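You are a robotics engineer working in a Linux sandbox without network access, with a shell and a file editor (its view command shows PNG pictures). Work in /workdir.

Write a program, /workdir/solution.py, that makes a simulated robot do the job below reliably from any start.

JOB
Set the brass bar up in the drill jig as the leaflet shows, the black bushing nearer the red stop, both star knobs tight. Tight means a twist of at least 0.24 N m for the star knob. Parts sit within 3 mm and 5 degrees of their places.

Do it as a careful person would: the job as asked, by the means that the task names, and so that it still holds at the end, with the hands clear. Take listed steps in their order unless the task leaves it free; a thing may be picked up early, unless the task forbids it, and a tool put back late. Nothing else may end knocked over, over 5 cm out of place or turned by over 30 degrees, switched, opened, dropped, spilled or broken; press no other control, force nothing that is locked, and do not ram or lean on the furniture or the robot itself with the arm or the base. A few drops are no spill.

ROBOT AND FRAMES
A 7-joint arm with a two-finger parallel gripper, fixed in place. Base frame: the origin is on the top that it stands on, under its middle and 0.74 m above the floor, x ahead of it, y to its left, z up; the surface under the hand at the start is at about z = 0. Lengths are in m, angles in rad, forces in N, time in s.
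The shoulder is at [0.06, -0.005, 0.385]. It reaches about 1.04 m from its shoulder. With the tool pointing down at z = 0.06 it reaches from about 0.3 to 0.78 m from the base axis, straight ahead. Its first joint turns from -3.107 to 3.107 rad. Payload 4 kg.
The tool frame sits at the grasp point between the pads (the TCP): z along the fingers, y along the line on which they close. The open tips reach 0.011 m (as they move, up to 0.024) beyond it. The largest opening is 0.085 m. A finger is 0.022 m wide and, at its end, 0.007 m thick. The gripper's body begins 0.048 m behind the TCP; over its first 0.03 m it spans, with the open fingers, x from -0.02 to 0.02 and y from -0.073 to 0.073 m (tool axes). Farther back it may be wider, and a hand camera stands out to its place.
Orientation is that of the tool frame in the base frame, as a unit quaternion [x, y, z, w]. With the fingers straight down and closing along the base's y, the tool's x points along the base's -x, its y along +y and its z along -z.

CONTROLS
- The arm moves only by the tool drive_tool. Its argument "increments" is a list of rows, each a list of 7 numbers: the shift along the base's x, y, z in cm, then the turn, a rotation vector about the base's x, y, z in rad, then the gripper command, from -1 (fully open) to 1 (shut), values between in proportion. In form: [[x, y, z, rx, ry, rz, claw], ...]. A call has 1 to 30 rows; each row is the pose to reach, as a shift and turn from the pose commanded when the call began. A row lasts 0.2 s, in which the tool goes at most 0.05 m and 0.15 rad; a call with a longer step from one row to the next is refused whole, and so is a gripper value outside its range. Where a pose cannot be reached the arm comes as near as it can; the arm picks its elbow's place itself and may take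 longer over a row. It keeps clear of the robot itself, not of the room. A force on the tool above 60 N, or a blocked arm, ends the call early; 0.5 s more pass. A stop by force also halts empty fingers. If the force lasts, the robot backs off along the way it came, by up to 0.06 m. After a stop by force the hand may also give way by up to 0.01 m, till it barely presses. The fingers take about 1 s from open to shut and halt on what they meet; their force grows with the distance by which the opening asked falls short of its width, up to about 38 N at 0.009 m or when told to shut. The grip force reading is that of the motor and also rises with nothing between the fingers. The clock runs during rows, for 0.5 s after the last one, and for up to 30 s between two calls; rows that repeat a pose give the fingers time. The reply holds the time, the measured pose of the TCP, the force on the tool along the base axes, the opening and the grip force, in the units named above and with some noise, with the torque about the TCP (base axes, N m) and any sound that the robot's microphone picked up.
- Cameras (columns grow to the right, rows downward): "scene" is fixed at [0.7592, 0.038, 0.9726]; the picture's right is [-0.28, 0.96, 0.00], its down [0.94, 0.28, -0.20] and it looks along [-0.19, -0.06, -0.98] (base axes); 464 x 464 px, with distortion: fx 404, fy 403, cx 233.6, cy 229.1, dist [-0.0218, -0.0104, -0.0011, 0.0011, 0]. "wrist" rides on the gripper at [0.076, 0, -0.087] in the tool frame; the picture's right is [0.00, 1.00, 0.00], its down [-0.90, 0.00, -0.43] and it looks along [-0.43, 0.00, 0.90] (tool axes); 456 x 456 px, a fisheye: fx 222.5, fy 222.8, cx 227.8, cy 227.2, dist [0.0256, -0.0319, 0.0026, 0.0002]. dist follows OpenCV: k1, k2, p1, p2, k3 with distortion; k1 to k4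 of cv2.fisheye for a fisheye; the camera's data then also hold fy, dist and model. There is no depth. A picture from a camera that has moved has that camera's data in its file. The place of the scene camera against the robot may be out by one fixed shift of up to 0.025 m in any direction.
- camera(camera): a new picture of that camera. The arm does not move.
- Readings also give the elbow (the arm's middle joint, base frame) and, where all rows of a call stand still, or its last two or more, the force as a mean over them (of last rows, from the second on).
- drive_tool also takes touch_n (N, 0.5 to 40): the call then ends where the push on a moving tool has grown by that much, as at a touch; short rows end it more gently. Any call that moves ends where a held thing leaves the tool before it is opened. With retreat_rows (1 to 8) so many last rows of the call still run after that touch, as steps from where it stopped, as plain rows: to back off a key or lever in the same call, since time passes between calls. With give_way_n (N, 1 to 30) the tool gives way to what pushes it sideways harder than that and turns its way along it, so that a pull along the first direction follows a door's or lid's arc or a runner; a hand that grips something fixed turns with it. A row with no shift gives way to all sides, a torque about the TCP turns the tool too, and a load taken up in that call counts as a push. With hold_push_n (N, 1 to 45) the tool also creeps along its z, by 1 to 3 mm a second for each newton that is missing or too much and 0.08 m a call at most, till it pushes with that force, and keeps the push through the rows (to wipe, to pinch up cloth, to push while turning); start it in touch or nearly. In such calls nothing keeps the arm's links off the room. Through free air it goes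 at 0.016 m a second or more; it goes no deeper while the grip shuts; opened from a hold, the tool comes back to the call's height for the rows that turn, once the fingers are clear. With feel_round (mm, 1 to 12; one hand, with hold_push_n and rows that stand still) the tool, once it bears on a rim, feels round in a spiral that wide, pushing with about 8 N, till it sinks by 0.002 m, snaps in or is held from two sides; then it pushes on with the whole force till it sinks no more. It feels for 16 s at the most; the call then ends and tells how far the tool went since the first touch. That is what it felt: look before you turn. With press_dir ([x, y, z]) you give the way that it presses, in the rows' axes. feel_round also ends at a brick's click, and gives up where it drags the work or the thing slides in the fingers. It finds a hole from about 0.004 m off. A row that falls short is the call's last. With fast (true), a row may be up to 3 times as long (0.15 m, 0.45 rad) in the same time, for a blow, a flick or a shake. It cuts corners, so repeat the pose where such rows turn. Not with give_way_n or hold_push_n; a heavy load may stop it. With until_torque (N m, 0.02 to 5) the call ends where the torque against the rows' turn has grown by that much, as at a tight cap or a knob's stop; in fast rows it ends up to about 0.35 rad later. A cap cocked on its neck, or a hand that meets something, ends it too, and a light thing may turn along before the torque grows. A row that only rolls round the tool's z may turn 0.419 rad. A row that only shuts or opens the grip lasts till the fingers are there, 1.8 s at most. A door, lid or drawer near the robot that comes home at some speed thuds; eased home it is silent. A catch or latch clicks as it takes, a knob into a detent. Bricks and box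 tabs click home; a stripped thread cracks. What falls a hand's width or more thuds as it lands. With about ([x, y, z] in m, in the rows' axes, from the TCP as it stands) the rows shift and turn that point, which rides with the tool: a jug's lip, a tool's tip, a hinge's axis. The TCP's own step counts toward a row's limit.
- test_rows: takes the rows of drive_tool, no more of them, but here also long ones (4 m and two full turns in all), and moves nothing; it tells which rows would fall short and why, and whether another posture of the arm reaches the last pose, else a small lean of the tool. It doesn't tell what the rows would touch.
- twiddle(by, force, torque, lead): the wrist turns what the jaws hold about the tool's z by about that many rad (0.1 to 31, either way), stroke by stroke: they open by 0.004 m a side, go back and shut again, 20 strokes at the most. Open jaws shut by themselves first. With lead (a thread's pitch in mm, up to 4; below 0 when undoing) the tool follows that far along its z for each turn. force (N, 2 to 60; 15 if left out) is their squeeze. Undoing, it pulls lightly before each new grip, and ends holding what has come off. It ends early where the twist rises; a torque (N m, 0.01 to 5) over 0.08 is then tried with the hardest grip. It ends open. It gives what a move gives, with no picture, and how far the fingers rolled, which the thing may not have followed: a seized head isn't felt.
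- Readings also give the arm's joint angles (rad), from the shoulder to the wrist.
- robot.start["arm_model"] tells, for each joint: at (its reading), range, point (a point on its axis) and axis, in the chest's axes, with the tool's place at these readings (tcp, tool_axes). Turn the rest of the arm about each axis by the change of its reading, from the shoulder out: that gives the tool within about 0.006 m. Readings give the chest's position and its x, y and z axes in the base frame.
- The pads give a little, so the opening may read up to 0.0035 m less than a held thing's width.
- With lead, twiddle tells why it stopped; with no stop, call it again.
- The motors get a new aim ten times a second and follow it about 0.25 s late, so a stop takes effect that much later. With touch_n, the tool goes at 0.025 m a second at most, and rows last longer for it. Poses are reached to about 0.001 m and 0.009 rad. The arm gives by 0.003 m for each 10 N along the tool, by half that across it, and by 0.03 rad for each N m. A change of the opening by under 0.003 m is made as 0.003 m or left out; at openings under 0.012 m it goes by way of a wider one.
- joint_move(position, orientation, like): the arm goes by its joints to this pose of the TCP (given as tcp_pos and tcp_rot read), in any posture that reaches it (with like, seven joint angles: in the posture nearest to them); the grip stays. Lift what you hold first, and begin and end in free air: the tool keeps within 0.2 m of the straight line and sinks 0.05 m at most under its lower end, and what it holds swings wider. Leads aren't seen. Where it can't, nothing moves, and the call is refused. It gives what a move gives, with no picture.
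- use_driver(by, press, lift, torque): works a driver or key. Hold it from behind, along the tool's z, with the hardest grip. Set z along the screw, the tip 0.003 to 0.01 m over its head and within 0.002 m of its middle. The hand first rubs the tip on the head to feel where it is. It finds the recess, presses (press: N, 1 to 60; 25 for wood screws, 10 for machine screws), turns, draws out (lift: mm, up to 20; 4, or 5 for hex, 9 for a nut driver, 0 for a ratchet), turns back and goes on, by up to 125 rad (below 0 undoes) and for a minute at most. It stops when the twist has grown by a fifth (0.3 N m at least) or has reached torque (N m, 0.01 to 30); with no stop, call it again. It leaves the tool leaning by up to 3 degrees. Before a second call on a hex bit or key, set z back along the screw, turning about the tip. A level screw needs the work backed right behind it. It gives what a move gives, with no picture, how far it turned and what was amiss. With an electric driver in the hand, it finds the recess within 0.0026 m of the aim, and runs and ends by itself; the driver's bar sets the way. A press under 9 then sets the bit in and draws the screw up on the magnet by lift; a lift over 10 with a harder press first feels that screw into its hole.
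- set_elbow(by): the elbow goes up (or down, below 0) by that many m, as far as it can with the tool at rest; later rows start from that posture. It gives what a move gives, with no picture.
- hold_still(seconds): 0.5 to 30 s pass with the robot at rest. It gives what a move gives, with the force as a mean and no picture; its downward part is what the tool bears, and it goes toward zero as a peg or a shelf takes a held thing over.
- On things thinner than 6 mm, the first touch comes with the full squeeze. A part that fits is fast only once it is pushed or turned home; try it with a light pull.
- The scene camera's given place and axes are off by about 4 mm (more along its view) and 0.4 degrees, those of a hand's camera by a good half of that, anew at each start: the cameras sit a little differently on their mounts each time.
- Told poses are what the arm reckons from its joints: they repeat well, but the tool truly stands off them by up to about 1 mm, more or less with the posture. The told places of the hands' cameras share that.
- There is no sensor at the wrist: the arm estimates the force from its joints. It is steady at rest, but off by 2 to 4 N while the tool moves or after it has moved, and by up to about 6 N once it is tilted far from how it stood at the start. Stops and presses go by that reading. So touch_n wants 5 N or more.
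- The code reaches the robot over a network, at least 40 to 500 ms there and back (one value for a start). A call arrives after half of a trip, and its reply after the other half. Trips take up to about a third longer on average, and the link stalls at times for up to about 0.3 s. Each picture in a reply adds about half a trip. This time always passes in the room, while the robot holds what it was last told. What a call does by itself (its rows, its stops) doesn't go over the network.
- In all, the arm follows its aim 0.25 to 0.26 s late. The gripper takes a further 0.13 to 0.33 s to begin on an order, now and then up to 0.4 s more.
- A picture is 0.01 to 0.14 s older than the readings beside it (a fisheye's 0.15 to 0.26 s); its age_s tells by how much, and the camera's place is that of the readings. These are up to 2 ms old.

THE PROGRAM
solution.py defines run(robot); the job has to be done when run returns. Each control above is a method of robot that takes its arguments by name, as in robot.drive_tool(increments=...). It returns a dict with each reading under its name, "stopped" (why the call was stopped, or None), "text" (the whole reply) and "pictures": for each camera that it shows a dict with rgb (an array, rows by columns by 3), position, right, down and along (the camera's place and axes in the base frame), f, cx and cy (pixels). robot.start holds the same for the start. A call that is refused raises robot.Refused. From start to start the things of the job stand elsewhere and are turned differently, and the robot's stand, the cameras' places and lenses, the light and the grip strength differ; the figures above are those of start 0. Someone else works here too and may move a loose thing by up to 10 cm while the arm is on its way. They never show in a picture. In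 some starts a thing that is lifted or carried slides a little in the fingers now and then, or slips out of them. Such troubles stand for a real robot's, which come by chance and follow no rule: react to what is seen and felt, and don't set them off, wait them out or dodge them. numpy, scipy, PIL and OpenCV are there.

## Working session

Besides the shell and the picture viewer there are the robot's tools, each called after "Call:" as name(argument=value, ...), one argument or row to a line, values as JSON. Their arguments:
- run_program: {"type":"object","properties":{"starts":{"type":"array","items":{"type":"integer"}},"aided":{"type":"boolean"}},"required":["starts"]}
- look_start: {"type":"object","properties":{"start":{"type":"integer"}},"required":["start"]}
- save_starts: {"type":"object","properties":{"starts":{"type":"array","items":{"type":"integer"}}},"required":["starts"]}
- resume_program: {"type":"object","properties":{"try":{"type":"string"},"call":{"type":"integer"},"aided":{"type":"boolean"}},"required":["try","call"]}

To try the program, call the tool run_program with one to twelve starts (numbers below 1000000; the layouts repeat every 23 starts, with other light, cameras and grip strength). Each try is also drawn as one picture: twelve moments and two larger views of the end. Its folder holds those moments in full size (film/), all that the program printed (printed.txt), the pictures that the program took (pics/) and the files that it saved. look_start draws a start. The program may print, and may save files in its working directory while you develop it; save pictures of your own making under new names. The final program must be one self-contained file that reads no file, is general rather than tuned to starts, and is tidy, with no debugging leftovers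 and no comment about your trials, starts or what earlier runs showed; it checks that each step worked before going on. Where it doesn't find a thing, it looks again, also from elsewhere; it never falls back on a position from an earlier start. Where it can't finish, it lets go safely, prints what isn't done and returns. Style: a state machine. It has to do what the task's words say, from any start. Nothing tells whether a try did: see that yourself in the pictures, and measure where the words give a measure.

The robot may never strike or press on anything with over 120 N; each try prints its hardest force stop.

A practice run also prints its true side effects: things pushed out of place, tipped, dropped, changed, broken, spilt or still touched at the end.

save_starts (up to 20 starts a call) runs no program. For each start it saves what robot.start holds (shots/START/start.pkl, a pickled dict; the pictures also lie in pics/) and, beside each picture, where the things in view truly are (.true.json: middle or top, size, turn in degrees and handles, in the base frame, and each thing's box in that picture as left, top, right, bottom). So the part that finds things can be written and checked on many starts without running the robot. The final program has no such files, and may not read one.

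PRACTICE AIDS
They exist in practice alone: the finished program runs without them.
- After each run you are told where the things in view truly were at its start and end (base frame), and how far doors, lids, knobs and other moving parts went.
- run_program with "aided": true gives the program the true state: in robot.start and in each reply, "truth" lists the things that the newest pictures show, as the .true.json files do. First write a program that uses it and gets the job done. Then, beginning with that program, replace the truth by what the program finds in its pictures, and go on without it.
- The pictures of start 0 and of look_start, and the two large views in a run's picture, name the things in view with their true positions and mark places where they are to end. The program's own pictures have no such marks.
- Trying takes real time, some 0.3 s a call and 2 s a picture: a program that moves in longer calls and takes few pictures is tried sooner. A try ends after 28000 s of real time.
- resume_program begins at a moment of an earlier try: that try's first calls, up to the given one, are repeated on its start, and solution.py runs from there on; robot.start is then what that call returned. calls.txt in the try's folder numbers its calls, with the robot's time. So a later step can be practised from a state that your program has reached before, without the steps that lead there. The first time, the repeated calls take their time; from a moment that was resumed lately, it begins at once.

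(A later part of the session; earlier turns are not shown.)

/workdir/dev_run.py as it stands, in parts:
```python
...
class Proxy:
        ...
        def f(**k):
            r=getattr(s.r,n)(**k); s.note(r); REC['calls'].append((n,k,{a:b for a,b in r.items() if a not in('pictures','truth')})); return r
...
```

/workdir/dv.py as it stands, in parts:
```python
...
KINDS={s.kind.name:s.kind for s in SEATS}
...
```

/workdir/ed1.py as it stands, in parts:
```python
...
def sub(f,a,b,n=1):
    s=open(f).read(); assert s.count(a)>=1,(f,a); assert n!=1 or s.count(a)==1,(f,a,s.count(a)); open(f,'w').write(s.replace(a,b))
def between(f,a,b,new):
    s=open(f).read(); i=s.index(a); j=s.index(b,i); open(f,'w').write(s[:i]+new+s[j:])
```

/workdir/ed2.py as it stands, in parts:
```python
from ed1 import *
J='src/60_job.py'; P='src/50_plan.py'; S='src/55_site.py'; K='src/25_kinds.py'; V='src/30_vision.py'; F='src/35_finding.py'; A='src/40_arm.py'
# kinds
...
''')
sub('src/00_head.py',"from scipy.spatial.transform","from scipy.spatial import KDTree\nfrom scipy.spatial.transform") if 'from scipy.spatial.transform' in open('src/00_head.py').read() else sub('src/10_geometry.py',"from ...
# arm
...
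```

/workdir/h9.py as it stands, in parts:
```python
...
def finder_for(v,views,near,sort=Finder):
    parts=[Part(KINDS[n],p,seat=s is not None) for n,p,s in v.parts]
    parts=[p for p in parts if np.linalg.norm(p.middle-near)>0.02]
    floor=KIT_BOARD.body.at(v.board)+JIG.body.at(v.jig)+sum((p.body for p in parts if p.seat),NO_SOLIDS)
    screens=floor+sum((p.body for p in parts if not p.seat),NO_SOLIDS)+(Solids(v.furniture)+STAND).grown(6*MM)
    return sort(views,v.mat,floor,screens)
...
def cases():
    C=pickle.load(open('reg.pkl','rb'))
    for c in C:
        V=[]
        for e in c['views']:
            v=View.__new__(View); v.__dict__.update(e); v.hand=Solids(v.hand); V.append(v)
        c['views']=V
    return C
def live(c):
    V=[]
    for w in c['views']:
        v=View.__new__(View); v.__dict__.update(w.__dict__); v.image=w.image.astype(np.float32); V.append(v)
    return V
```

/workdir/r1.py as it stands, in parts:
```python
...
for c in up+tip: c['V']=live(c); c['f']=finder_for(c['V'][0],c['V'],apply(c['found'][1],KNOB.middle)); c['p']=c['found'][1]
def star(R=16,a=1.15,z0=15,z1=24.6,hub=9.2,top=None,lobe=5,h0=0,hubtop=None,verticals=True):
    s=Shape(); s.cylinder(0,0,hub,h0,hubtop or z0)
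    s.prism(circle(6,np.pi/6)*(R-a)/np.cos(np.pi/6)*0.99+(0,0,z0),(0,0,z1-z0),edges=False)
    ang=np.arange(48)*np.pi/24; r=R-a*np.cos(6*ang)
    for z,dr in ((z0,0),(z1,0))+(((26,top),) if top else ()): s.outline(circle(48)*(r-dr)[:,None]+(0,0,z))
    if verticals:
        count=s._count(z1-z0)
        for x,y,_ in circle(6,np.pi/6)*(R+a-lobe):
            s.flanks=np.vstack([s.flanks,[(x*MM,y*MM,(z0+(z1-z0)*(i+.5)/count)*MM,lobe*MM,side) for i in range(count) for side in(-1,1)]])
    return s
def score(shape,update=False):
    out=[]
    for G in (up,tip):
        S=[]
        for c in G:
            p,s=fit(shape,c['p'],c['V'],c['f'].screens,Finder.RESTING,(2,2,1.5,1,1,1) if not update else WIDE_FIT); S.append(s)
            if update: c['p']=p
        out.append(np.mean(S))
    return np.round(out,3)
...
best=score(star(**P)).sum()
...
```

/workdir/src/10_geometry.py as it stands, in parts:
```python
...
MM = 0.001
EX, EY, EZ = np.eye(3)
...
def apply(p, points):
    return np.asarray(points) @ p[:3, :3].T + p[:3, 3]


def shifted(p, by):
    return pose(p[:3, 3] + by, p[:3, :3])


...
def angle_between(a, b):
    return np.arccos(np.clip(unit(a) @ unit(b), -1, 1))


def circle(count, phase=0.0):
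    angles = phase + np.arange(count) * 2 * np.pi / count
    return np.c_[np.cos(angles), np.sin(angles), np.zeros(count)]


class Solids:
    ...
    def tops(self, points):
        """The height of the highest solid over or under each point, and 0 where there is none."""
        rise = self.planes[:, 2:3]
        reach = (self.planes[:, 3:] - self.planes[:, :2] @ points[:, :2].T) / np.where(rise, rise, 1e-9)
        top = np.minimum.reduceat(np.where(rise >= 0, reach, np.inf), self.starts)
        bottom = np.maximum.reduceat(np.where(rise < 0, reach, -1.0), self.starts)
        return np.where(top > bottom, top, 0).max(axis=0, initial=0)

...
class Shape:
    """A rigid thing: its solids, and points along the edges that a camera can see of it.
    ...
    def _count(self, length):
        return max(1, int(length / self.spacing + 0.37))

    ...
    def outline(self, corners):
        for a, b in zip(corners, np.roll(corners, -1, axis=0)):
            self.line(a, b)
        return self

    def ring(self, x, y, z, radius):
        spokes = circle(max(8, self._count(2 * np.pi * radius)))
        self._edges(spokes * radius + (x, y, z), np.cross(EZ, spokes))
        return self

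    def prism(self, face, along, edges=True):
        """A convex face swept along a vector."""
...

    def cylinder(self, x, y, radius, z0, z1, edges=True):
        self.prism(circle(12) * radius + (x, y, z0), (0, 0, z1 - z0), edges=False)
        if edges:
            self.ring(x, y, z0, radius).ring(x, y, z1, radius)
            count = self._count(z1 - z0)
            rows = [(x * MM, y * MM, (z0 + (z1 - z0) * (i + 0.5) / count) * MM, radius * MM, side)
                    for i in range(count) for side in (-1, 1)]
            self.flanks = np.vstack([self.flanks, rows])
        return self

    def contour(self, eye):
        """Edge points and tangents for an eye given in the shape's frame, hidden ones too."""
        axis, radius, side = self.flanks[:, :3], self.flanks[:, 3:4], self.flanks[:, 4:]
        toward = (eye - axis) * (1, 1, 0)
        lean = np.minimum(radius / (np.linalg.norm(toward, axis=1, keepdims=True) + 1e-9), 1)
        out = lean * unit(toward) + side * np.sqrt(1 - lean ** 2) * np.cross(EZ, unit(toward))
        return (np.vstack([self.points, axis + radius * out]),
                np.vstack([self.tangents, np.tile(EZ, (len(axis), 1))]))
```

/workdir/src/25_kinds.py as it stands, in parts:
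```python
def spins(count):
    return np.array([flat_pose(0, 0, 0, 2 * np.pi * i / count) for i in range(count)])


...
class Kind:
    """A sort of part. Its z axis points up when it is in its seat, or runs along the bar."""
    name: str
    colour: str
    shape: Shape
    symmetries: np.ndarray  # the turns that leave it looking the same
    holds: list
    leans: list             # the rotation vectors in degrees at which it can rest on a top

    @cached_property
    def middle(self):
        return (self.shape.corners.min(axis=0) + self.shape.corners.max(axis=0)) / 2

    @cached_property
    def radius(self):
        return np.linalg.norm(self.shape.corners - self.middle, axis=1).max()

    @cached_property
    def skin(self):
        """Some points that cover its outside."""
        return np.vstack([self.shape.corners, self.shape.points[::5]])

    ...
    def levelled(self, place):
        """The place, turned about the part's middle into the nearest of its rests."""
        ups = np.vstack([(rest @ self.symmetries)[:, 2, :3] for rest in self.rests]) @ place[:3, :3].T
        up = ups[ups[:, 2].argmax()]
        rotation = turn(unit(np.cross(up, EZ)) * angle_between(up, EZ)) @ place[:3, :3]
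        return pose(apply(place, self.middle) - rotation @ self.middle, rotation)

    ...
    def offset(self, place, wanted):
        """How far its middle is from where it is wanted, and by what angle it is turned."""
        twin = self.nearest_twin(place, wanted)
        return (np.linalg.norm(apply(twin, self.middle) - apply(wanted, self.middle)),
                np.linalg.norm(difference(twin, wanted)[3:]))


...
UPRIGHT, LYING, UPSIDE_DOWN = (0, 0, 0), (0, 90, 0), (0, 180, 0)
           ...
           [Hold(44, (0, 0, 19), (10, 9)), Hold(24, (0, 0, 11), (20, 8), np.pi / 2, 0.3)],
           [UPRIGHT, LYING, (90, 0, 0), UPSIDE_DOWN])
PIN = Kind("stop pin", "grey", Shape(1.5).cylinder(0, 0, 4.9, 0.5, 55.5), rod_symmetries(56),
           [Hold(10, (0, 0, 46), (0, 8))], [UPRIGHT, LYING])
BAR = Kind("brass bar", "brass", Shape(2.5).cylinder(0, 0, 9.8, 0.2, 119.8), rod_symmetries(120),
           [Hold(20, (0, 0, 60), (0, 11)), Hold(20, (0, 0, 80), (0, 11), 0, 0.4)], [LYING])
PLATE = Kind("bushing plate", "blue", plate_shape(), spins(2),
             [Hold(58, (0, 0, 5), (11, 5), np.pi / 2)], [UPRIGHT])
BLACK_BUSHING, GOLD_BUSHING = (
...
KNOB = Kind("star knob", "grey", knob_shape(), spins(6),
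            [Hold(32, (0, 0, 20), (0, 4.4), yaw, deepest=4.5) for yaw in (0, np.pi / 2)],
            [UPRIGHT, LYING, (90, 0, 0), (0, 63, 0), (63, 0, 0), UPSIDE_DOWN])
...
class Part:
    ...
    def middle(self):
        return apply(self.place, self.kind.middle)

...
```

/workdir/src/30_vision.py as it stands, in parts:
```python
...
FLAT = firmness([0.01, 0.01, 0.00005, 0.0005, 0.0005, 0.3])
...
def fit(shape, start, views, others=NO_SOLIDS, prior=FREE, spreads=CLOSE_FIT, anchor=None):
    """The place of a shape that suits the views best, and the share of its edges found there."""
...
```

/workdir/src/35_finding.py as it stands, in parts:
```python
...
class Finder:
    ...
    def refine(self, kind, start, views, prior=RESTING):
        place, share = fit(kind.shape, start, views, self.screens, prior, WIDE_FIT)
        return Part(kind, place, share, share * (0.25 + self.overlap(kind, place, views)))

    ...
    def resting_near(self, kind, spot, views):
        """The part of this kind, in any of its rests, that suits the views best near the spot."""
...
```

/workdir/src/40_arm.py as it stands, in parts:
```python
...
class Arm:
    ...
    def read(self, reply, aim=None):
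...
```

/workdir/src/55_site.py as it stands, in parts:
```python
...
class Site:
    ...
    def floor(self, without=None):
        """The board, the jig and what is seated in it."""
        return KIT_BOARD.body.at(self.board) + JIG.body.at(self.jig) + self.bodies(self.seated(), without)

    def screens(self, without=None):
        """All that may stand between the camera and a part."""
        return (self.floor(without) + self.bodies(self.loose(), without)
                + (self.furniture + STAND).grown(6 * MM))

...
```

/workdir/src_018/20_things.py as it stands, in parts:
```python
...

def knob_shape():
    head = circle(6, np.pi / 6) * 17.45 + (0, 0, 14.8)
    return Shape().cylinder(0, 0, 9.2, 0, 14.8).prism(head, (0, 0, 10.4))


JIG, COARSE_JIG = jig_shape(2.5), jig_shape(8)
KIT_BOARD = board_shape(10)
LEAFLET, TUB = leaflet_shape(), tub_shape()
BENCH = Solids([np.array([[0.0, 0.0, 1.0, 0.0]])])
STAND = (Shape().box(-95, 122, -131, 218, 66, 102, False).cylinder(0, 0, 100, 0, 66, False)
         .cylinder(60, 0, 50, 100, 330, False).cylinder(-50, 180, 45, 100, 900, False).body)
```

```bash
cd /workdir && export OMP_NUM_THREADS=1 OPENBLAS_NUM_THREADS=1; rm -rf src_022; cp -r src src_022; cat > e.py <<'E'
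from ed1 import *
between('src/10_geometry.py','    def cylinder(self, x, y, radius, z0, z1, edges=True):','    def contour(','''    def flank(self, x, y, radius, z0, z1):
        """The two lines along which a round face turns out of sight."""
        count = self._count(z1 - z0)
        rows = [(x * MM, y * MM, (z0 + (z1 - z0) * (i + 0.5) / count) * MM, radius * MM, side)
                for i in range(count) for side in (-1, 1)]
        self.flanks = np.vstack([self.flanks, rows])
        return self

    def cylinder(self, x, y, radius, z0, z1, edges=True):
        self.prism(circle(12) * radius + (x, y, z0), (0, 0, z1 - z0), edges=False)
        if edges:
            self.ring(x, y, z0, radius).ring(x, y, z1, radius).flank(x, y, radius, z0, z1)
        return self

''')
between('src/20_things.py','def knob_shape():','\n\nJIG, COARSE','''def knob_shape():
    """The head shows six lobes, but bears on things like a cylinder."""
    shape = Shape().cylinder(0, 0, 9.6, 0, 14.6).cylinder(0, 0, 15.2, 14.6, 25, edges=False)
    rim = circle(48) * (16 - 0.95 * np.cos(np.arange(48) * np.pi / 4))[:, None]
    for z in (14.6, 25):
        shape.outline(rim + (0, 0, z))
    for x, y, _ in 12 * circle(6, np.pi / 6):
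        shape.flank(x, y, 5, 14.6, 25)
    shape.hulls += [(16 * circle(12) + (0, 0, z)) * MM for z in (14.6, 26)]
    return shape
''')
sub('src/25_kinds.py','''    leans: list             # the rotation vectors in degrees at which it can rest on a top
''','''    leans: list             # the rotation vectors in degrees at which it can rest on a top
    rolls: bool = True      # whether it rests at any turn about its z axis
''')
sub('src/25_kinds.py','''        ups = np.vstack([(rest @ self.symmetries)[:, 2, :3] for rest in self.rests]) @ place[:3, :3].T
''','''        turns = np.vstack([self.symmetries, spins(360)]) if self.rolls else self.symmetries
        ups = np.vstack([(rest @ turns)[:, 2, :3] for rest in self.rests]) @ place[:3, :3].T
''')
sub('src/25_kinds.py','[UPRIGHT, LYING, (90, 0, 0), UPSIDE_DOWN])\nPIN','[UPRIGHT, LYING, (90, 0, 0), UPSIDE_DOWN], rolls=False)\nPIN')
sub('src/25_kinds.py','np.pi / 2)], [UPRIGHT])','np.pi / 2)], [UPRIGHT], rolls=False)')
E
python e.py; cat > r2.py <<'E'
# statistics for the choice between the flat and the free fit
from h9 import *
R=[]
for c in cases():
    t=c['truth']
    if not t or c['found'][0]!=t['name'] or t['name']=='stop pin': continue
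    V=live(c); kind=KINDS[t['name']]; mid=apply(c['prior'][1],KINDS[c['prior'][0]].middle); f=finder_for(V[0],V,mid)
    t0=time.time()
    free=max([f.resting_near(kind,mid,V),f.refine(kind,c['found'][1],V)],key=lambda p:p.merit)
    level=kind.levelled(free.place); skin=apply(level,kind.skin); drop=skin[:,2].min()-f.floor.tops(free.middle[None])[0]
    flat=f.refine(kind,shifted(level,-drop*EZ),V,FLAT)
    prop=[np.ptp(f.screens.tops(np.vstack([skin+b for b in m*MM*circle(4)])))>MM for m in (0,8)]
    def err(p):
        tilt=np.degrees(angle_between(p.place[:3,2],EZ)); tt=t['tilt']
        return np.linalg.norm(p.middle-t['centre'])*1000, 0 if kind is BAR else abs(tilt-tt) if kind is not PLATE else abs(min(tilt,180-tilt)-tt)
    R.append((c['run'],c['call'],kind.name,t['tilt'],prop,free.share,flat.share,free.merit,flat.merit,err(free),err(flat),np.degrees(kind.offset(free.place,level)[1]),drop*1000))
pickle.dump(R,open('r2.pkl','wb'))
for r in R:
    if r[6]<0.9*r[5] or max(r[10])>2.5 or max(r[7],r[8])<0.24: print('%s %3d %-12.12s t%3d prop %d%d share %.2f %.2f (%.2f) merit %.2f %.2f  free %.1f/%.0f flat %.1f/%.0f lean %.0f drop %.1f'%(r[0][5:],r[1],r[2],r[3],*r[4],r[5],r[6],r[6]/r[5],r[7],r[8],*r[9],*r[10],r[11],r[12]))
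E
time python r2.py
```

```text
014_start0  56 vee block    t 12 prop 11 share 0.39 0.16 (0.41) merit 0.36 0.14  free 1.0/1 flat 5.7/12 lean 11 drop 4.3
014_start0  86 vee block    t 90 prop 00 share 0.47 0.38 (0.82) merit 0.42 0.35  free 1.4/0 flat 1.0/0 lean 0 drop -0.6
014_start7 112 vee block    t  0 prop 00 share 0.37 0.32 (0.87) merit 0.35 0.30  free 1.5/1 flat 1.2/0 lean 1 drop -0.5
015_start0  51 vee block    t  0 prop 00 share 0.42 0.37 (0.87) merit 0.36 0.31  free 0.9/1 flat 0.7/0 lean 1 drop -0.5
015_start0  84 vee block    t 12 prop 11 share 0.36 0.12 (0.34) merit 0.30 0.09  free 0.7/1 flat 5.2/12 lean 11 drop 4.7
015_start10  50 vee block    t  0 prop 00 share 0.41 0.36 (0.87) merit 0.36 0.31  free 0.8/0 flat 0.4/0 lean 0 drop -0.5
015_start10 243 gold drill b t  0 prop 00 share 0.39 0.34 (0.89) merit 0.41 0.37  free 0.3/3 flat 0.6/0 lean 3 drop 0.3
015_start10 276 star knob    t  0 prop 11 share 0.38 0.27 (0.70) merit 0.38 0.27  free 1.0/1 flat 0.4/0 lean 1 drop -1.0
015_start10 377 star knob    t  0 prop 00 share 0.42 0.30 (0.72) merit 0.43 0.31  free 1.3/1 flat 0.5/0 lean 1 drop -1.2
015_start10 410 star knob    t  0 prop 11 share 0.43 0.27 (0.63) merit 0.38 0.24  free 1.5/1 flat 0.3/0 lean 1 drop -1.5
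015_start10 441 star knob    t  0 prop 11 share 0.41 0.23 (0.56) merit 0.32 0.17  free 0.7/0 flat 1.1/0 lean 0 drop -1.7
015_start10 542 star knob    t  0 prop 11 share 0.53 0.20 (0.38) merit 0.48 0.16  free 1.7/1 flat 7.0/0 lean 1 drop -8.8
015_start3 177 bushing plat t  5 prop 11 share 0.71 0.21 (0.30) merit 0.85 0.24  free 0.6/0 flat 5.2/5 lean 5 drop 5.4
015_start3 208 black drill  t  0 prop 00 share 0.44 0.39 (0.90) merit 0.33 0.31  free 0.5/4 flat 0.9/0 lean 4 drop 0.5
015_start3 239 gold drill b t  0 prop 00 share 0.35 0.30 (0.87) merit 0.39 0.33  free 0.9/1 flat 1.2/0 lean 1 drop 0.9
015_start3 270 star knob    t  0 prop 00 share 0.38 0.29 (0.77) merit 0.38 0.29  free 1.1/1 flat 0.1/0 lean 1 drop -1.0
015_start3 382 star knob    t  0 prop 00 share 0.39 0.31 (0.78) merit 0.39 0.31  free 1.1/1 flat 0.2/0 lean 1 drop -0.9
015_start3 402 star knob    t  0 prop 11 share 0.42 0.16 (0.38) merit 0.37 0.13  free 1.3/1 flat 7.2/0 lean 1 drop -8.3
015_start3 524 star knob    t  0 prop 00 share 0.39 0.33 (0.87) merit 0.38 0.33  free 0.5/1 flat 0.2/0 lean 1 drop -0.5
015_start6 183 bushing plat t  5 prop 11 share 0.73 0.21 (0.29) merit 0.87 0.24  free 0.9/0 flat 5.5/5 lean 5 drop 5.7
015_start6 274 star knob    t  0 prop 00 share 0.46 0.35 (0.76) merit 0.46 0.35  free 0.9/1 flat 0.5/0 lean 1 drop -0.9
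015_start6 400 star knob    t  0 prop 11 share 0.50 0.17 (0.34) merit 0.42 0.14  free 1.6/1 flat 7.1/0 lean 1 drop -8.8
015_start6 432 star knob    t  0 prop 11 share 0.46 0.13 (0.28) merit 0.41 0.10  free 1.6/0 flat 7.2/0 lean 0 drop -8.6
015_start6 463 star knob    t  0 prop 11 share 0.56 0.17 (0.29) merit 0.55 0.15  free 1.7/0 flat 7.1/0 lean 0 drop -8.8
015_start6 484 star knob    t 63 prop 00 share 0.41 0.34 (0.83) merit 0.35 0.30  free 0.4/2 flat 0.3/0 lean 2 drop -0.4
015_start6 512 star knob    t  0 prop 00 share 0.44 0.32 (0.72) merit 0.44 0.32  free 1.0/1 flat 0.5/0 lean 1 drop -1.0
015_start6 638 star knob    t  0 prop 11 share 0.57 0.18 (0.31) merit 0.58 0.16  free 1.2/0 flat 7.1/0 lean 0 drop -8.2
015_start6 664 star knob    t  0 prop 11 share 0.49 0.14 (0.29) merit 0.44 0.12  free 1.8/1 flat 7.1/0 lean 1 drop -8.7
015_start6 701 star knob    t  0 prop 11 share 0.41 0.18 (0.44) merit 0.31 0.13  free 1.7/0 flat 7.2/0 lean 0 drop -8.6
015_start6 738 star knob    t  0 prop 11 share 0.46 0.14 (0.30) merit 0.41 0.11  free 1.7/1 flat 7.1/0 lean 1 drop -8.8
015_start6 770 star knob    t  0 prop 11 share 0.52 0.16 (0.31) merit 0.45 0.13  free 1.6/1 flat 7.1/0 lean 1 drop -8.7
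015_start6 807 star knob    t  0 prop 11 share 0.50 0.20 (0.40) merit 0.45 0.17  free 1.3/1 flat 7.2/0 lean 1 drop -8.2
016_start0  53 vee block    t 12 prop 11 share 0.39 0.17 (0.44) merit 0.37 0.15  free 0.8/1 flat 5.6/12 lean 11 drop 4.5
016_start0 182 bushing plat t  0 prop 11 share 0.64 0.53 (0.83) merit 0.74 0.62  free 0.8/0 flat 1.0/0 lean 0 drop 0.9
016_start0 213 black drill  t  0 prop 00 share 0.45 0.36 (0.79) merit 0.36 0.30  free 1.0/1 flat 1.3/0 lean 1 drop 1.1
016_start0 243 gold drill b t  0 prop 11 share 0.43 0.31 (0.71) merit 0.36 0.26  free 0.9/2 flat 1.0/0 lean 2 drop 1.1
016_start1 271 gold drill b t  0 prop 00 share 0.39 0.33 (0.86) merit 0.43 0.37  free 0.7/5 flat 0.8/0 lean 5 drop 0.2
016_start1 301 star knob    t  0 prop 00 share 0.41 0.30 (0.74) merit 0.40 0.29  free 1.4/2 flat 0.5/0 lean 2 drop -1.1
016_start1 430 star knob    t  0 prop 00 share 0.31 0.20 (0.64) merit 0.31 0.20  free 1.8/1 flat 1.2/0 lean 1 drop -1.7
016_start1 456 star knob    t  0 prop 00 share 0.39 0.29 (0.75) merit 0.38 0.29  free 1.7/1 flat 1.0/0 lean 1 drop -1.3
016_start4  91 vee block    t 11 prop 11 share 0.38 0.20 (0.53) merit 0.36 0.18  free 0.5/0 flat 4.5/11 lean 11 drop 3.8
016_start4 212 bushing plat t  4 prop 11 share 0.66 0.21 (0.32) merit 0.78 0.24  free 0.3/1 flat 4.3/4 lean 3 drop 3.9
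016_start4 304 star knob    t  0 prop 00 share 0.39 0.27 (0.69) merit 0.39 0.27  free 1.4/1 flat 0.7/0 lean 1 drop -1.0
016_start4 431 star knob    t 90 prop 00 share 0.20 0.16 (0.81) merit 0.18 0.15  free 0.7/3 flat 0.8/0 lean 3 drop -0.1
016_start4 438 star knob    t 90 prop 00 share 0.22 0.18 (0.83) merit 0.20 0.17  free 0.6/3 flat 0.7/0 lean 3 drop -0.7
016_start4 450 star knob    t 90 prop 00 share 0.23 0.20 (0.87) merit 0.21 0.18  free 0.9/0 flat 0.9/0 lean 1 drop -0.5
016_start4 462 star knob    t 90 prop 00 share 0.22 0.19 (0.87) merit 0.20 0.17  free 1.1/2 flat 0.8/0 lean 2 drop 0.8
016_start4 475 star knob    t 90 prop 00 share 0.20 0.13 (0.67) merit 0.18 0.13  free 0.8/5 flat 1.2/0 lean 5 drop -1.2
016_start4 500 star knob    t 90 prop 00 share 0.27 0.23 (0.86) merit 0.25 0.21  free 0.9/3 flat 0.2/0 lean 3 drop 0.8
016_start4 529 star knob    t  0 prop 00 share 0.37 0.23 (0.63) merit 0.39 0.24  free 1.6/1 flat 0.4/0 lean 1 drop -1.5
016_start5  63 vee block    t 10 prop 11 share 0.41 0.13 (0.33) merit 0.40 0.12  free 0.8/2 flat 4.5/10 lean 12 drop 3.4
016_start5 168 vee block    t  0 prop 11 share 0.21 0.20 (0.92) merit 0.19 0.17  free 1.0/2 flat 0.2/0 lean 2 drop -0.5
016_start5 266 bushing plat t  0 prop 00 share 0.67 0.54 (0.80) merit 0.79 0.63  free 0.7/0 flat 1.1/0 lean 0 drop 0.8
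016_start5 296 black drill  t  0 prop 11 share 0.44 0.26 (0.60) merit 0.35 0.21  free 0.9/4 flat 1.8/0 lean 4 drop 1.4
016_start5 327 gold drill b t  0 prop 00 share 0.34 0.31 (0.89) merit 0.37 0.33  free 0.8/3 flat 1.0/0 lean 3 drop -0.1
016_start5 363 gold drill b t  0 prop 00 share 0.35 0.30 (0.87) merit 0.37 0.33  free 0.8/3 flat 1.1/0 lean 3 drop 0.1
016_start5 375 gold drill b t  0 prop 00 share 0.35 0.28 (0.82) merit 0.37 0.31  free 0.4/3 flat 0.9/0 lean 3 drop 0.3
016_start5 399 gold drill b t  0 prop 00 share 0.37 0.32 (0.86) merit 0.40 0.35  free 0.6/3 flat 1.1/0 lean 3 drop 0.3
016_start5 423 gold drill b t  0 prop 00 share 0.34 0.30 (0.88) merit 0.36 0.33  free 0.7/4 flat 1.0/0 lean 4 drop 0.1
016_start5 435 gold drill b t  0 prop 00 share 0.34 0.29 (0.85) merit 0.37 0.31  free 0.5/4 flat 0.9/0 lean 4 drop 0.2
016_start5 447 gold drill b t  0 prop 00 share 0.35 0.29 (0.82) merit 0.38 0.31  free 0.4/4 flat 0.9/0 lean 4 drop 0.2
016_start5 459 gold drill b t  0 prop 00 share 0.35 0.31 (0.89) merit 0.38 0.34  free 0.6/3 flat 1.1/0 lean 3 drop 0.4
016_start5 471 gold drill b t  0 prop 00 share 0.36 0.32 (0.89) merit 0.39 0.35  free 0.7/3 flat 1.2/0 lean 3 drop 0.2
016_start6  61 vee block    t  0 prop 00 share 0.45 0.38 (0.85) merit 0.41 0.34  free 0.8/0 flat 0.3/0 lean 0 drop -0.7
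016_start6 189 bushing plat t  5 prop 11 share 0.75 0.19 (0.25) merit 0.90 0.22  free 0.5/0 flat 5.4/5 lean 5 drop 5.3
016_start6 280 star knob    t  0 prop 00 share 0.43 0.35 (0.82) merit 0.44 0.36  free 1.1/1 flat 0.3/0 lean 1 drop -1.0
016_start6 409 star knob    t 63 prop 01 share 0.34 0.34 (1.00) merit 0.22 0.23  free 1.8/1 flat 0.7/0 lean 1 drop 1.6
016_start6 436 star knob    t  0 prop 00 share 0.45 0.38 (0.84) merit 0.46 0.39  free 1.0/0 flat 0.3/0 lean 0 drop -0.8
017_start11  58 vee block    t  9 prop 11 share 0.41 0.18 (0.44) merit 0.39 0.16  free 0.9/1 flat 4.4/9 lean 8 drop 3.6
017_start11  89 vee block    t  0 prop 11 share 0.36 0.28 (0.78) merit 0.32 0.25  free 0.9/0 flat 0.5/0 lean 0 drop -0.7
017_start14  85 vee block    t  0 prop 00 share 0.45 0.38 (0.84) merit 0.40 0.34  free 0.8/0 flat 0.2/0 lean 0 drop -0.6
017_start14 113 vee block    t 21 prop 11 share 0.29 0.06 (0.20) merit 0.23 0.04  free 0.5/1 flat 3.2/21 lean 20 drop 2.6
017_start14 257 brass bar    t  2 prop 11 share 0.52 0.33 (0.64) merit 0.56 0.24  free 0.7/0 flat 18.7/0 lean 0 drop 19.0
017_start14 341 gold drill b t  0 prop 00 share 0.41 0.34 (0.81) merit 0.41 0.34  free 0.6/4 flat 0.9/0 lean 4 drop 0.5
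017_start14 369 star knob    t  0 prop 11 share 0.47 0.37 (0.79) merit 0.45 0.36  free 1.3/0 flat 0.7/0 lean 0 drop -0.7
017_start14 386 star knob    t  0 prop 00 share 0.41 0.32 (0.77) merit 0.42 0.33  free 1.1/1 flat 1.0/0 lean 1 drop -0.8
017_start14 526 star knob    t180 prop 00 share 0.37 0.31 (0.82) merit 0.33 0.27  free 0.9/0 flat 0.8/0 lean 0 drop 1.0
017_start14 551 star knob    t 90 prop 00 share 0.30 0.24 (0.80) merit 0.28 0.23  free 1.2/0 flat 0.8/0 lean 0 drop 1.1
017_start14 578 star knob    t  0 prop 00 share 0.39 0.29 (0.75) merit 0.38 0.29  free 1.4/2 flat 0.4/0 lean 2 drop -1.0
017_start16  58 vee block    t  0 prop 11 share 0.33 0.30 (0.90) merit 0.32 0.29  free 1.3/0 flat 1.2/0 lean 0 drop -0.5
017_start16  90 vee block    t 15 prop 11 share 0.22 0.06 (0.29) merit 0.17 0.05  free 1.3/0 flat 5.8/15 lean 15 drop 4.0
017_start16 216 bushing plat t  5 prop 11 share 0.66 0.27 (0.42) merit 0.78 0.31  free 1.2/0 flat 5.9/5 lean 5 drop 5.3
017_start16 273 black drill  t  0 prop 00 share 0.42 0.37 (0.87) merit 0.34 0.30  free 1.0/2 flat 1.1/0 lean 2 drop 0.6
017_start16 302 gold drill b t  0 prop 11 share 0.36 0.31 (0.88) merit 0.40 0.35  free 0.5/3 flat 0.9/0 lean 3 drop 0.6
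017_start16 325 gold drill b t 32 prop 11 share 0.26 0.13 (0.50) merit 0.26 0.12  free 1.2/16 flat 1.8/32 lean 16 drop 0.8
017_start16 337 gold drill b t 32 prop 11 share 0.33 0.13 (0.41) merit 0.35 0.13  free 1.2/5 flat 2.0/32 lean 27 drop 1.1
017_start16 392 star knob    t  0 prop 00 share 0.33 0.20 (0.61) merit 0.32 0.20  free 1.4/1 flat 0.2/0 lean 1 drop -1.3
017_start16 517 star knob    t  0 prop 00 share 0.37 0.23 (0.62) merit 0.37 0.22  free 1.7/2 flat 0.2/0 lean 2 drop -1.5
017_start16 540 star knob    t  0 prop 00 share 0.41 0.22 (0.54) merit 0.41 0.22  free 1.8/0 flat 0.7/0 lean 0 drop -1.7
017_start2 231 black drill  t  0 prop 00 share 0.47 0.41 (0.88) merit 0.37 0.34  free 1.0/4 flat 1.2/0 lean 4 drop 0.4
017_start2 289 star knob    t  0 prop 00 share 0.51 0.38 (0.74) merit 0.55 0.40  free 1.3/1 flat 0.5/0 lean 1 drop -1.0
017_start2 313 star knob    t  0 prop 00 share 0.39 0.30 (0.77) merit 0.38 0.28  free 1.8/1 flat 0.8/0 lean 1 drop -1.1
017_start2 439 star knob    t 63 prop 01 share 0.30 0.25 (0.85) merit 0.17 0.15  free 0.3/3 flat 0.3/0 lean 3 drop -0.4
017_start21  56 vee block    t  0 prop 11 share 0.39 0.32 (0.82) merit 0.35 0.28  free 1.1/1 flat 0.9/0 lean 1 drop -0.5
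017_start21  85 vee block    t  0 prop 11 share 0.41 0.33 (0.82) merit 0.37 0.30  free 0.8/0 flat 0.4/0 lean 0 drop -0.7
017_start21 149 brass bar    t  6 prop 11 share 0.49 0.24 (0.50) merit 0.57 0.25  free 0.5/0 flat 5.2/0 lean 5 drop 4.9
017_start21 179 bushing plat t  0 prop 00 share 0.70 0.59 (0.84) merit 0.82 0.70  free 0.6/0 flat 1.0/0 lean 0 drop 0.9
017_start21 201 bushing plat t  0 prop 00 share 0.73 0.45 (0.62) merit 0.86 0.53  free 0.9/0 flat 1.1/0 lean 0 drop 1.2
017_start21 230 black drill  t  0 prop 00 share 0.46 0.40 (0.88) merit 0.42 0.36  free 1.4/1 flat 0.9/0 lean 1 drop -0.7
017_start21 311 gold drill b t  0 prop 00 share 0.39 0.30 (0.76) merit 0.34 0.25  free 0.7/2 flat 1.8/0 lean 2 drop 1.4
017_start5  63 vee block    t 10 prop 11 share 0.40 0.13 (0.32) merit 0.40 0.12  free 1.1/2 flat 4.5/10 lean 12 drop 3.2
017_start5  83 vee block    t  0 prop 11 share 0.26 0.23 (0.90) merit 0.24 0.21  free 1.3/1 flat 0.9/0 lean 1 drop -0.2
017_start5 235 bushing plat t  0 prop 00 share 0.69 0.52 (0.75) merit 0.81 0.61  free 0.7/0 flat 1.2/0 lean 0 drop 0.9
017_start5 263 black drill  t  0 prop 11 share 0.42 0.27 (0.65) merit 0.32 0.20  free 1.5/3 flat 2.1/0 lean 3 drop 1.6
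017_start5 293 black drill  t  0 prop 11 share 0.39 0.24 (0.62) merit 0.29 0.17  free 1.4/4 flat 3.1/0 lean 4 drop 2.1
017_start5 301 gold drill b t  0 prop 00 share 0.37 0.29 (0.77) merit 0.40 0.31  free 0.5/3 flat 0.9/0 lean 3 drop 0.9
017_start5 335 star knob    t  0 prop 00 share 0.35 0.30 (0.84) merit 0.36 0.30  free 1.1/0 flat 0.8/0 lean 0 drop -0.7
018_start11  57 vee block    t  9 prop 11 share 0.41 0.19 (0.45) merit 0.40 0.17  free 1.1/1 flat 4.4/9 lean 8 drop 3.5
018_start11 149 brass bar    t180 prop 11 share 0.55 0.46 (0.83) merit 0.63 0.52  free 0.9/0 flat 0.3/0 lean 0 drop -0.7
018_start11 163 brass bar    t108 prop 01 share 0.50 0.45 (0.90) merit 0.54 0.49  free 0.6/0 flat 0.2/0 lean 2 drop 0.7
018_start11 193 bushing plat t  0 prop 11 share 0.68 0.58 (0.85) merit 0.79 0.67  free 0.4/0 flat 0.6/0 lean 0 drop 0.8
018_start11 251 gold drill b t  0 prop 00 share 0.41 0.35 (0.86) merit 0.44 0.38  free 0.5/4 flat 0.7/0 lean 4 drop 0.2
018_start11 282 star knob    t  0 prop 00 share 0.44 0.35 (0.79) merit 0.45 0.35  free 0.8/0 flat 0.4/0 lean 0 drop -0.8
018_start11 407 star knob    t  0 prop 00 share 0.44 0.39 (0.90) merit 0.44 0.40  free 1.2/0 flat 0.8/0 lean 0 drop -0.4
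018_start20  57 vee block    t  0 prop 00 share 0.37 0.33 (0.88) merit 0.34 0.30  free 0.7/0 flat 0.3/0 lean 0 drop -0.6
018_start20  91 vee block    t 15 prop 11 share 0.50 0.19 (0.37) merit 0.45 0.17  free 1.7/0 flat 3.4/15 lean 15 drop 1.5
018_start20 182 brass bar    t  0 prop 11 share 0.56 0.48 (0.84) merit 0.62 0.52  free 0.3/0 flat 0.7/0 lean 0 drop 0.8
018_start20 188 brass bar    t  0 prop 11 share 0.56 0.46 (0.83) merit 0.62 0.52  free 0.2/0 flat 0.7/0 lean 0 drop 0.8
018_start20 210 brass bar    t  2 prop 11 share 0.58 0.41 (0.70) merit 0.61 0.43  free 0.7/0 flat 0.9/0 lean 0 drop 1.0
018_start20 268 black drill  t  0 prop 00 share 0.44 0.33 (0.76) merit 0.36 0.28  free 1.1/2 flat 1.7/0 lean 2 drop 1.3
018_start20 289 black drill  t  0 prop 00 share 0.43 0.36 (0.82) merit 0.36 0.31  free 1.3/2 flat 1.7/0 lean 2 drop 0.9
018_start20 318 gold drill b t  0 prop 00 share 0.37 0.27 (0.74) merit 0.40 0.29  free 1.5/3 flat 1.9/0 lean 3 drop 1.3
018_start20 346 star knob    t  0 prop 00 share 0.47 0.31 (0.66) merit 0.49 0.32  free 1.9/0 flat 1.5/0 lean 0 drop -1.0
018_start20 472 star knob    t  0 prop 00 share 0.41 0.30 (0.74) merit 0.41 0.31  free 1.8/1 flat 1.6/0 lean 1 drop -1.1
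018_start22  55 vee block    t  0 prop 00 share 0.39 0.29 (0.75) merit 0.38 0.29  free 1.2/1 flat 0.3/0 lean 1 drop -1.1
018_start22 231 vee block    t  0 prop 00 share 0.34 0.31 (0.90) merit 0.31 0.28  free 1.8/2 flat 1.4/0 lean 2 drop 0.2
018_start22 408 star knob    t  0 prop 00 share 0.41 0.29 (0.71) merit 0.42 0.30  free 1.2/1 flat 0.5/0 lean 1 drop -1.2
018_start7 227 black drill  t  0 prop 00 share 0.47 0.42 (0.90) merit 0.37 0.33  free 0.8/3 flat 1.1/0 lean 3 drop 0.4
018_start7 283 star knob    t  0 prop 00 share 0.44 0.33 (0.75) merit 0.45 0.33  free 1.3/1 flat 0.5/0 lean 1 drop -1.0
018_start7 414 star knob    t  0 prop 00 share 0.40 0.30 (0.75) merit 0.41 0.30  free 1.4/0 flat 1.0/0 lean 0 drop -0.9
018_start8  57 vee block    t  0 prop 00 share 0.43 0.32 (0.76) merit 0.38 0.29  free 1.5/0 flat 0.7/0 lean 0 drop -1.1
018_start9  52 vee block    t  0 prop 11 share 0.34 0.30 (0.88) merit 0.32 0.28  free 0.5/1 flat 0.6/0 lean 1 drop -0.5
018_start9  82 vee block    t  0 prop 00 share 0.12 0.12 (0.98) merit 0.07 0.07  free 1.0/1 flat 0.7/0 lean 1 drop -0.3
018_start9  94 vee block    t  0 prop 00 share 0.45 0.37 (0.84) merit 0.41 0.34  free 0.8/0 flat 0.4/0 lean 0 drop -0.6
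018_start9 154 brass bar    t  7 prop 11 share 0.45 0.19 (0.43) merit 0.52 0.20  free 0.6/0 flat 6.2/0 lean 5 drop 5.7
018_start9 176 brass bar    t 50 prop 11 share 0.32 0.32 (0.99) merit 0.34 0.33  free 5.5/0 flat 6.4/0 lean 0 drop 0.9
018_start9 205 bushing plat t  0 prop 01 share 0.75 0.63 (0.84) merit 0.88 0.74  free 0.5/0 flat 0.7/0 lean 0 drop 0.6
018_start9 236 black drill  t  0 prop 00 share 0.50 0.38 (0.76) merit 0.48 0.35  free 0.7/3 flat 0.8/0 lean 3 drop 1.2
018_start9 266 gold drill b t  1 prop 11 share 0.39 0.27 (0.68) merit 0.32 0.22  free 0.4/3 flat 1.2/1 lean 4 drop 1.3
018_start9 421 star knob    t  0 prop 00 share 0.34 0.31 (0.90) merit 0.36 0.32  free 0.9/1 flat 0.5/0 lean 1 drop -0.8
018_start9 445 star knob    t  0 prop 00 share 0.45 0.36 (0.81) merit 0.46 0.37  free 1.0/1 flat 0.7/0 lean 1 drop -0.5
022_start22  61 vee block    t  0 prop 00 share 0.41 0.26 (0.63) merit 0.40 0.26  free 1.8/1 flat 0.4/0 lean 1 drop -1.6
022_start22  83 vee block    t 15 prop 01 share 0.26 0.14 (0.55) merit 0.24 0.12  free 0.8/2 flat 3.1/15 lean 13 drop 2.4
022_start22 114 vee block    t  0 prop 11 share 0.45 0.38 (0.83) merit 0.27 0.22  free 1.3/0 flat 1.8/0 lean 0 drop 0.9
022_start22 148 vee block    t 15 prop 01 share 0.26 0.14 (0.53) merit 0.24 0.12  free 0.9/2 flat 3.1/15 lean 13 drop 2.2
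022_start22 163 star knob    t 90 prop 00 share 0.25 0.24 (0.97) merit 0.24 0.23  free 0.7/1 flat 1.0/0 lean 1 drop -0.3
022_start22 177 star knob    t  0 prop 00 share 0.36 0.24 (0.68) merit 0.37 0.25  free 1.4/1 flat 1.0/0 lean 1 drop -1.0
022_start22 183 star knob    t 90 prop 00 share 0.30 0.25 (0.84) merit 0.26 0.22  free 0.8/3 flat 0.9/0 lean 3 drop -0.9
022_start22 189 star knob    t 90 prop 00 share 0.31 0.27 (0.86) merit 0.27 0.24  free 0.9/3 flat 0.4/0 lean 3 drop -0.8
022_start22 195 star knob    t 90 prop 00 share 0.32 0.25 (0.80) merit 0.28 0.22  free 1.3/3 flat 0.6/0 lean 3 drop -1.1
022_start22 231 vee block    t 15 prop 01 share 0.34 0.22 (0.64) merit 0.30 0.18  free 1.2/0 flat 3.3/15 lean 15 drop 2.2
022_start22 282 vee block    t 15 prop 01 share 0.50 0.07 (0.13) merit 0.29 0.04  free 0.5/0 flat 3.7/15 lean 15 drop 3.4
022_start22 307 star knob    t 90 prop 00 share 0.32 0.27 (0.86) merit 0.29 0.25  free 1.7/2 flat 1.1/0 lean 2 drop -0.9
022_start26 217 vee block    t  0 prop 00 share 0.54 0.48 (0.90) merit 0.49 0.44  free 0.5/1 flat 0.2/0 lean 1 drop -0.4
022_start33  96 vee block    t  0 prop 01 share 0.35 0.23 (0.67) merit 0.32 0.22  free 1.3/1 flat 0.4/0 lean 1 drop -1.2
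022_start33 312 bushing plat t  0 prop 11 share 0.53 0.13 (0.24) merit 0.62 0.10  free 0.9/0 flat 40.0/0 lean 0 drop 38.8
022_start33 360 gold drill b t  0 prop 00 share 0.40 0.32 (0.80) merit 0.30 0.24  free 1.1/3 flat 1.2/0 lean 3 drop -0.1
022_start33 402 star knob    t  0 prop 00 share 0.41 0.23 (0.56) merit 0.41 0.23  free 1.9/1 flat 1.4/0 lean 1 drop -1.6
022_start33 489 star knob    t  0 prop 11 share 0.42 0.26 (0.63) merit 0.41 0.27  free 1.4/0 flat 0.7/0 lean 0 drop -1.3
022_start33 673 star knob    t  0 prop 00 share 0.45 0.33 (0.74) merit 0.45 0.33  free 1.2/1 flat 0.6/0 lean 1 drop -1.0
022_start33 784 star knob    t 62 prop 00 share 0.42 0.35 (0.83) merit 0.36 0.30  free 0.9/1 flat 0.9/1 lean 2 drop 0.0
022_start35  98 vee block    t  0 prop 00 share 0.25 0.23 (0.89) merit 0.23 0.21  free 1.1/0 flat 0.9/0 lean 0 drop -0.7
022_start35 251 bushing plat t 17 prop 11 share 0.64 0.21 (0.32) merit 0.75 0.20  free 0.6/0 flat 15.5/17 lean 163 drop 14.8
022_start35 263 bushing plat t 17 prop 11 share 0.28 0.23 (0.82) merit 0.29 0.22  free 8.3/9 flat 15.5/17 lean 8 drop 7.2
022_start35 270 bushing plat t 17 prop 11 share 0.26 0.18 (0.69) merit 0.27 0.16  free 6.5/8 flat 15.5/17 lean 9 drop 9.0
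022_start35 351 black drill  t  0 prop 11 share 0.39 0.33 (0.84) merit 0.31 0.25  free 1.1/5 flat 0.9/0 lean 5 drop -0.1
022_start35 396 black drill  t 90 prop 11 share 0.33 0.22 (0.66) merit 0.27 0.17  free 8.7/15 flat 8.4/18 lean 3 drop -2.0
022_start35 442 star knob    t  0 prop 00 share 0.38 0.22 (0.58) merit 0.37 0.22  free 1.3/0 flat 0.7/0 lean 0 drop -1.4
022_start35 448 star knob    t  0 prop 01 share 0.40 0.27 (0.68) merit 0.41 0.28  free 1.1/1 flat 0.8/0 lean 1 drop -1.0
022_start36 151 star knob    t  0 prop 00 share 0.41 0.32 (0.79) merit 0.41 0.32  free 1.8/2 flat 0.7/0 lean 2 drop -1.0
022_start36 157 star knob    t  0 prop 00 share 0.38 0.29 (0.76) merit 0.39 0.30  free 1.0/1 flat 0.3/0 lean 1 drop -1.0
022_start36 164 black drill  t  0 prop 00 share 0.46 0.37 (0.81) merit 0.37 0.30  free 1.0/4 flat 1.5/0 lean 4 drop 0.6
022_start36 206 vee block    t 12 prop 11 share 0.33 0.14 (0.40) merit 0.30 0.12  free 1.4/0 flat 4.8/12 lean 12 drop 2.9
022_start36 555 gold drill b t  0 prop 00 share 0.42 0.33 (0.81) merit 0.44 0.36  free 0.6/4 flat 0.9/0 lean 4 drop 0.2
022_start36 590 star knob    t  0 prop 00 share 0.41 0.33 (0.80) merit 0.41 0.33  free 1.4/2 flat 0.8/0 lean 2 drop -0.9
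022_start36 608 star knob    t  0 prop 00 share 0.37 0.31 (0.85) merit 0.38 0.32  free 0.8/1 flat 0.2/0 lean 1 drop -0.7
022_start36 776 star knob    t 90 prop 00 share 0.27 0.26 (0.96) merit 0.21 0.20  free 0.9/1 flat 0.9/0 lean 1 drop 0.4
022_start36 788 star knob    t 90 prop 00 share 0.28 0.27 (0.95) merit 0.22 0.21  free 1.9/3 flat 0.9/0 lean 3 drop -1.3
022_start8  83 vee block    t  0 prop 00 share 0.38 0.27 (0.70) merit 0.36 0.26  free 1.6/0 flat 1.3/0 lean 0 drop -1.2
022_start8 103 vee block    t  0 prop 00 share 0.45 0.39 (0.87) merit 0.42 0.36  free 1.1/0 flat 0.9/0 lean 0 drop -0.7
022_start8 139 vee block    t  0 prop 00 share 0.31 0.26 (0.83) merit 0.26 0.22  free 0.8/1 flat 0.5/0 lean 1 drop -0.4
022_start8 260 bushing plat t  5 prop 11 share 0.67 0.26 (0.39) merit 0.79 0.29  free 0.6/0 flat 5.2/5 lean 5 drop 5.4
022_start8 324 bushing plat t  0 prop 11 share 0.64 0.50 (0.78) merit 0.75 0.58  free 0.8/0 flat 1.7/0 lean 0 drop 0.9
022_start8 429 gold drill b t  0 prop 00 share 0.40 0.36 (0.89) merit 0.45 0.40  free 0.9/5 flat 0.8/0 lean 5 drop -0.1
022_start8 463 star knob    t  0 prop 00 share 0.38 0.24 (0.63) merit 0.37 0.23  free 1.1/1 flat 0.5/0 lean 1 drop -1.4
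022_start8 594 star knob    t  0 prop 00 share 0.49 0.34 (0.70) merit 0.49 0.35  free 1.1/2 flat 0.5/0 lean 2 drop -0.9
real	6m23.312s
user	6m15.558s
sys	0m7.621s
```

```bash
cd /workdir && export OMP_NUM_THREADS=1 OPENBLAS_NUM_THREADS=1; cat > r3.py <<'E'
from h9 import *
import re
src=open('r1.py').read(); exec(src[src.index('def star'):src.index('def score')])
C=[c for c in cases() if c['truth'] and c['truth']['name']=='star knob' and c['found'][0]=='star knob']
up=[c for c in C if c['truth']['tilt']==0 and c['truth']['centre'][2]<0.03][::3]; tip=[c for c in C if c['truth']['tilt']>0]
for c in up+tip:
    c['V']=live(c); c['f']=f=finder_for(c['V'][0],c['V'],apply(c['found'][1],KNOB.middle)); p=f.refine(KNOB,c['found'][1],c['V'])
    level=KNOB.levelled(p.place); c['p']=shifted(level,-(apply(level,KNOB.skin)[:,2].min()-f.floor.tops(p.middle[None])[0])*EZ)
def score(shape):
    return np.round([np.mean([fit(shape,c['p'],c['V'],c['f'].screens,FLAT,(3,2,2,1.5,1,1,1))[1] for c in G]) for G in (up,tip)],3)
P=dict(R=16,a=.95,z0=14.6,z1=25,hub=9.6,lobe=5,h0=0); best=score(star(**P)); print(best); best=best.sum()
for it in range(2):
  for k,dl in (('z1',.4),('R',.2),('a',.2),('z0',.4),('hub',.2),('h0',.4)):
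    for sg in (-1,1):
        moved=False
        while True:
            Q={**P,k:P[k]+sg*dl}; s=score(star(**Q))
            if s.sum()>best: best=s.sum(); P=Q; moved=True; print(k,round(Q[k],2),s,flush=True)
            else: break
        if moved: break
print(P)
E
time python r3.py
```

```text
[0.33 0.26]
z1 24.6 [0.38 0.25]
z1 24.2 [0.41 0.25]
z0 14.2 [0.41 0.26]
z0 13.8 [0.41 0.26]
z0 13.4 [0.4  0.27]
{'R': 16, 'a': 0.95, 'z0': 13.399999999999999, 'z1': 24.200000000000003, 'hub': 9.6, 'lobe': 5, 'h0': 0}
real	0m45.666s
user	0m43.241s
sys	0m2.359s
```

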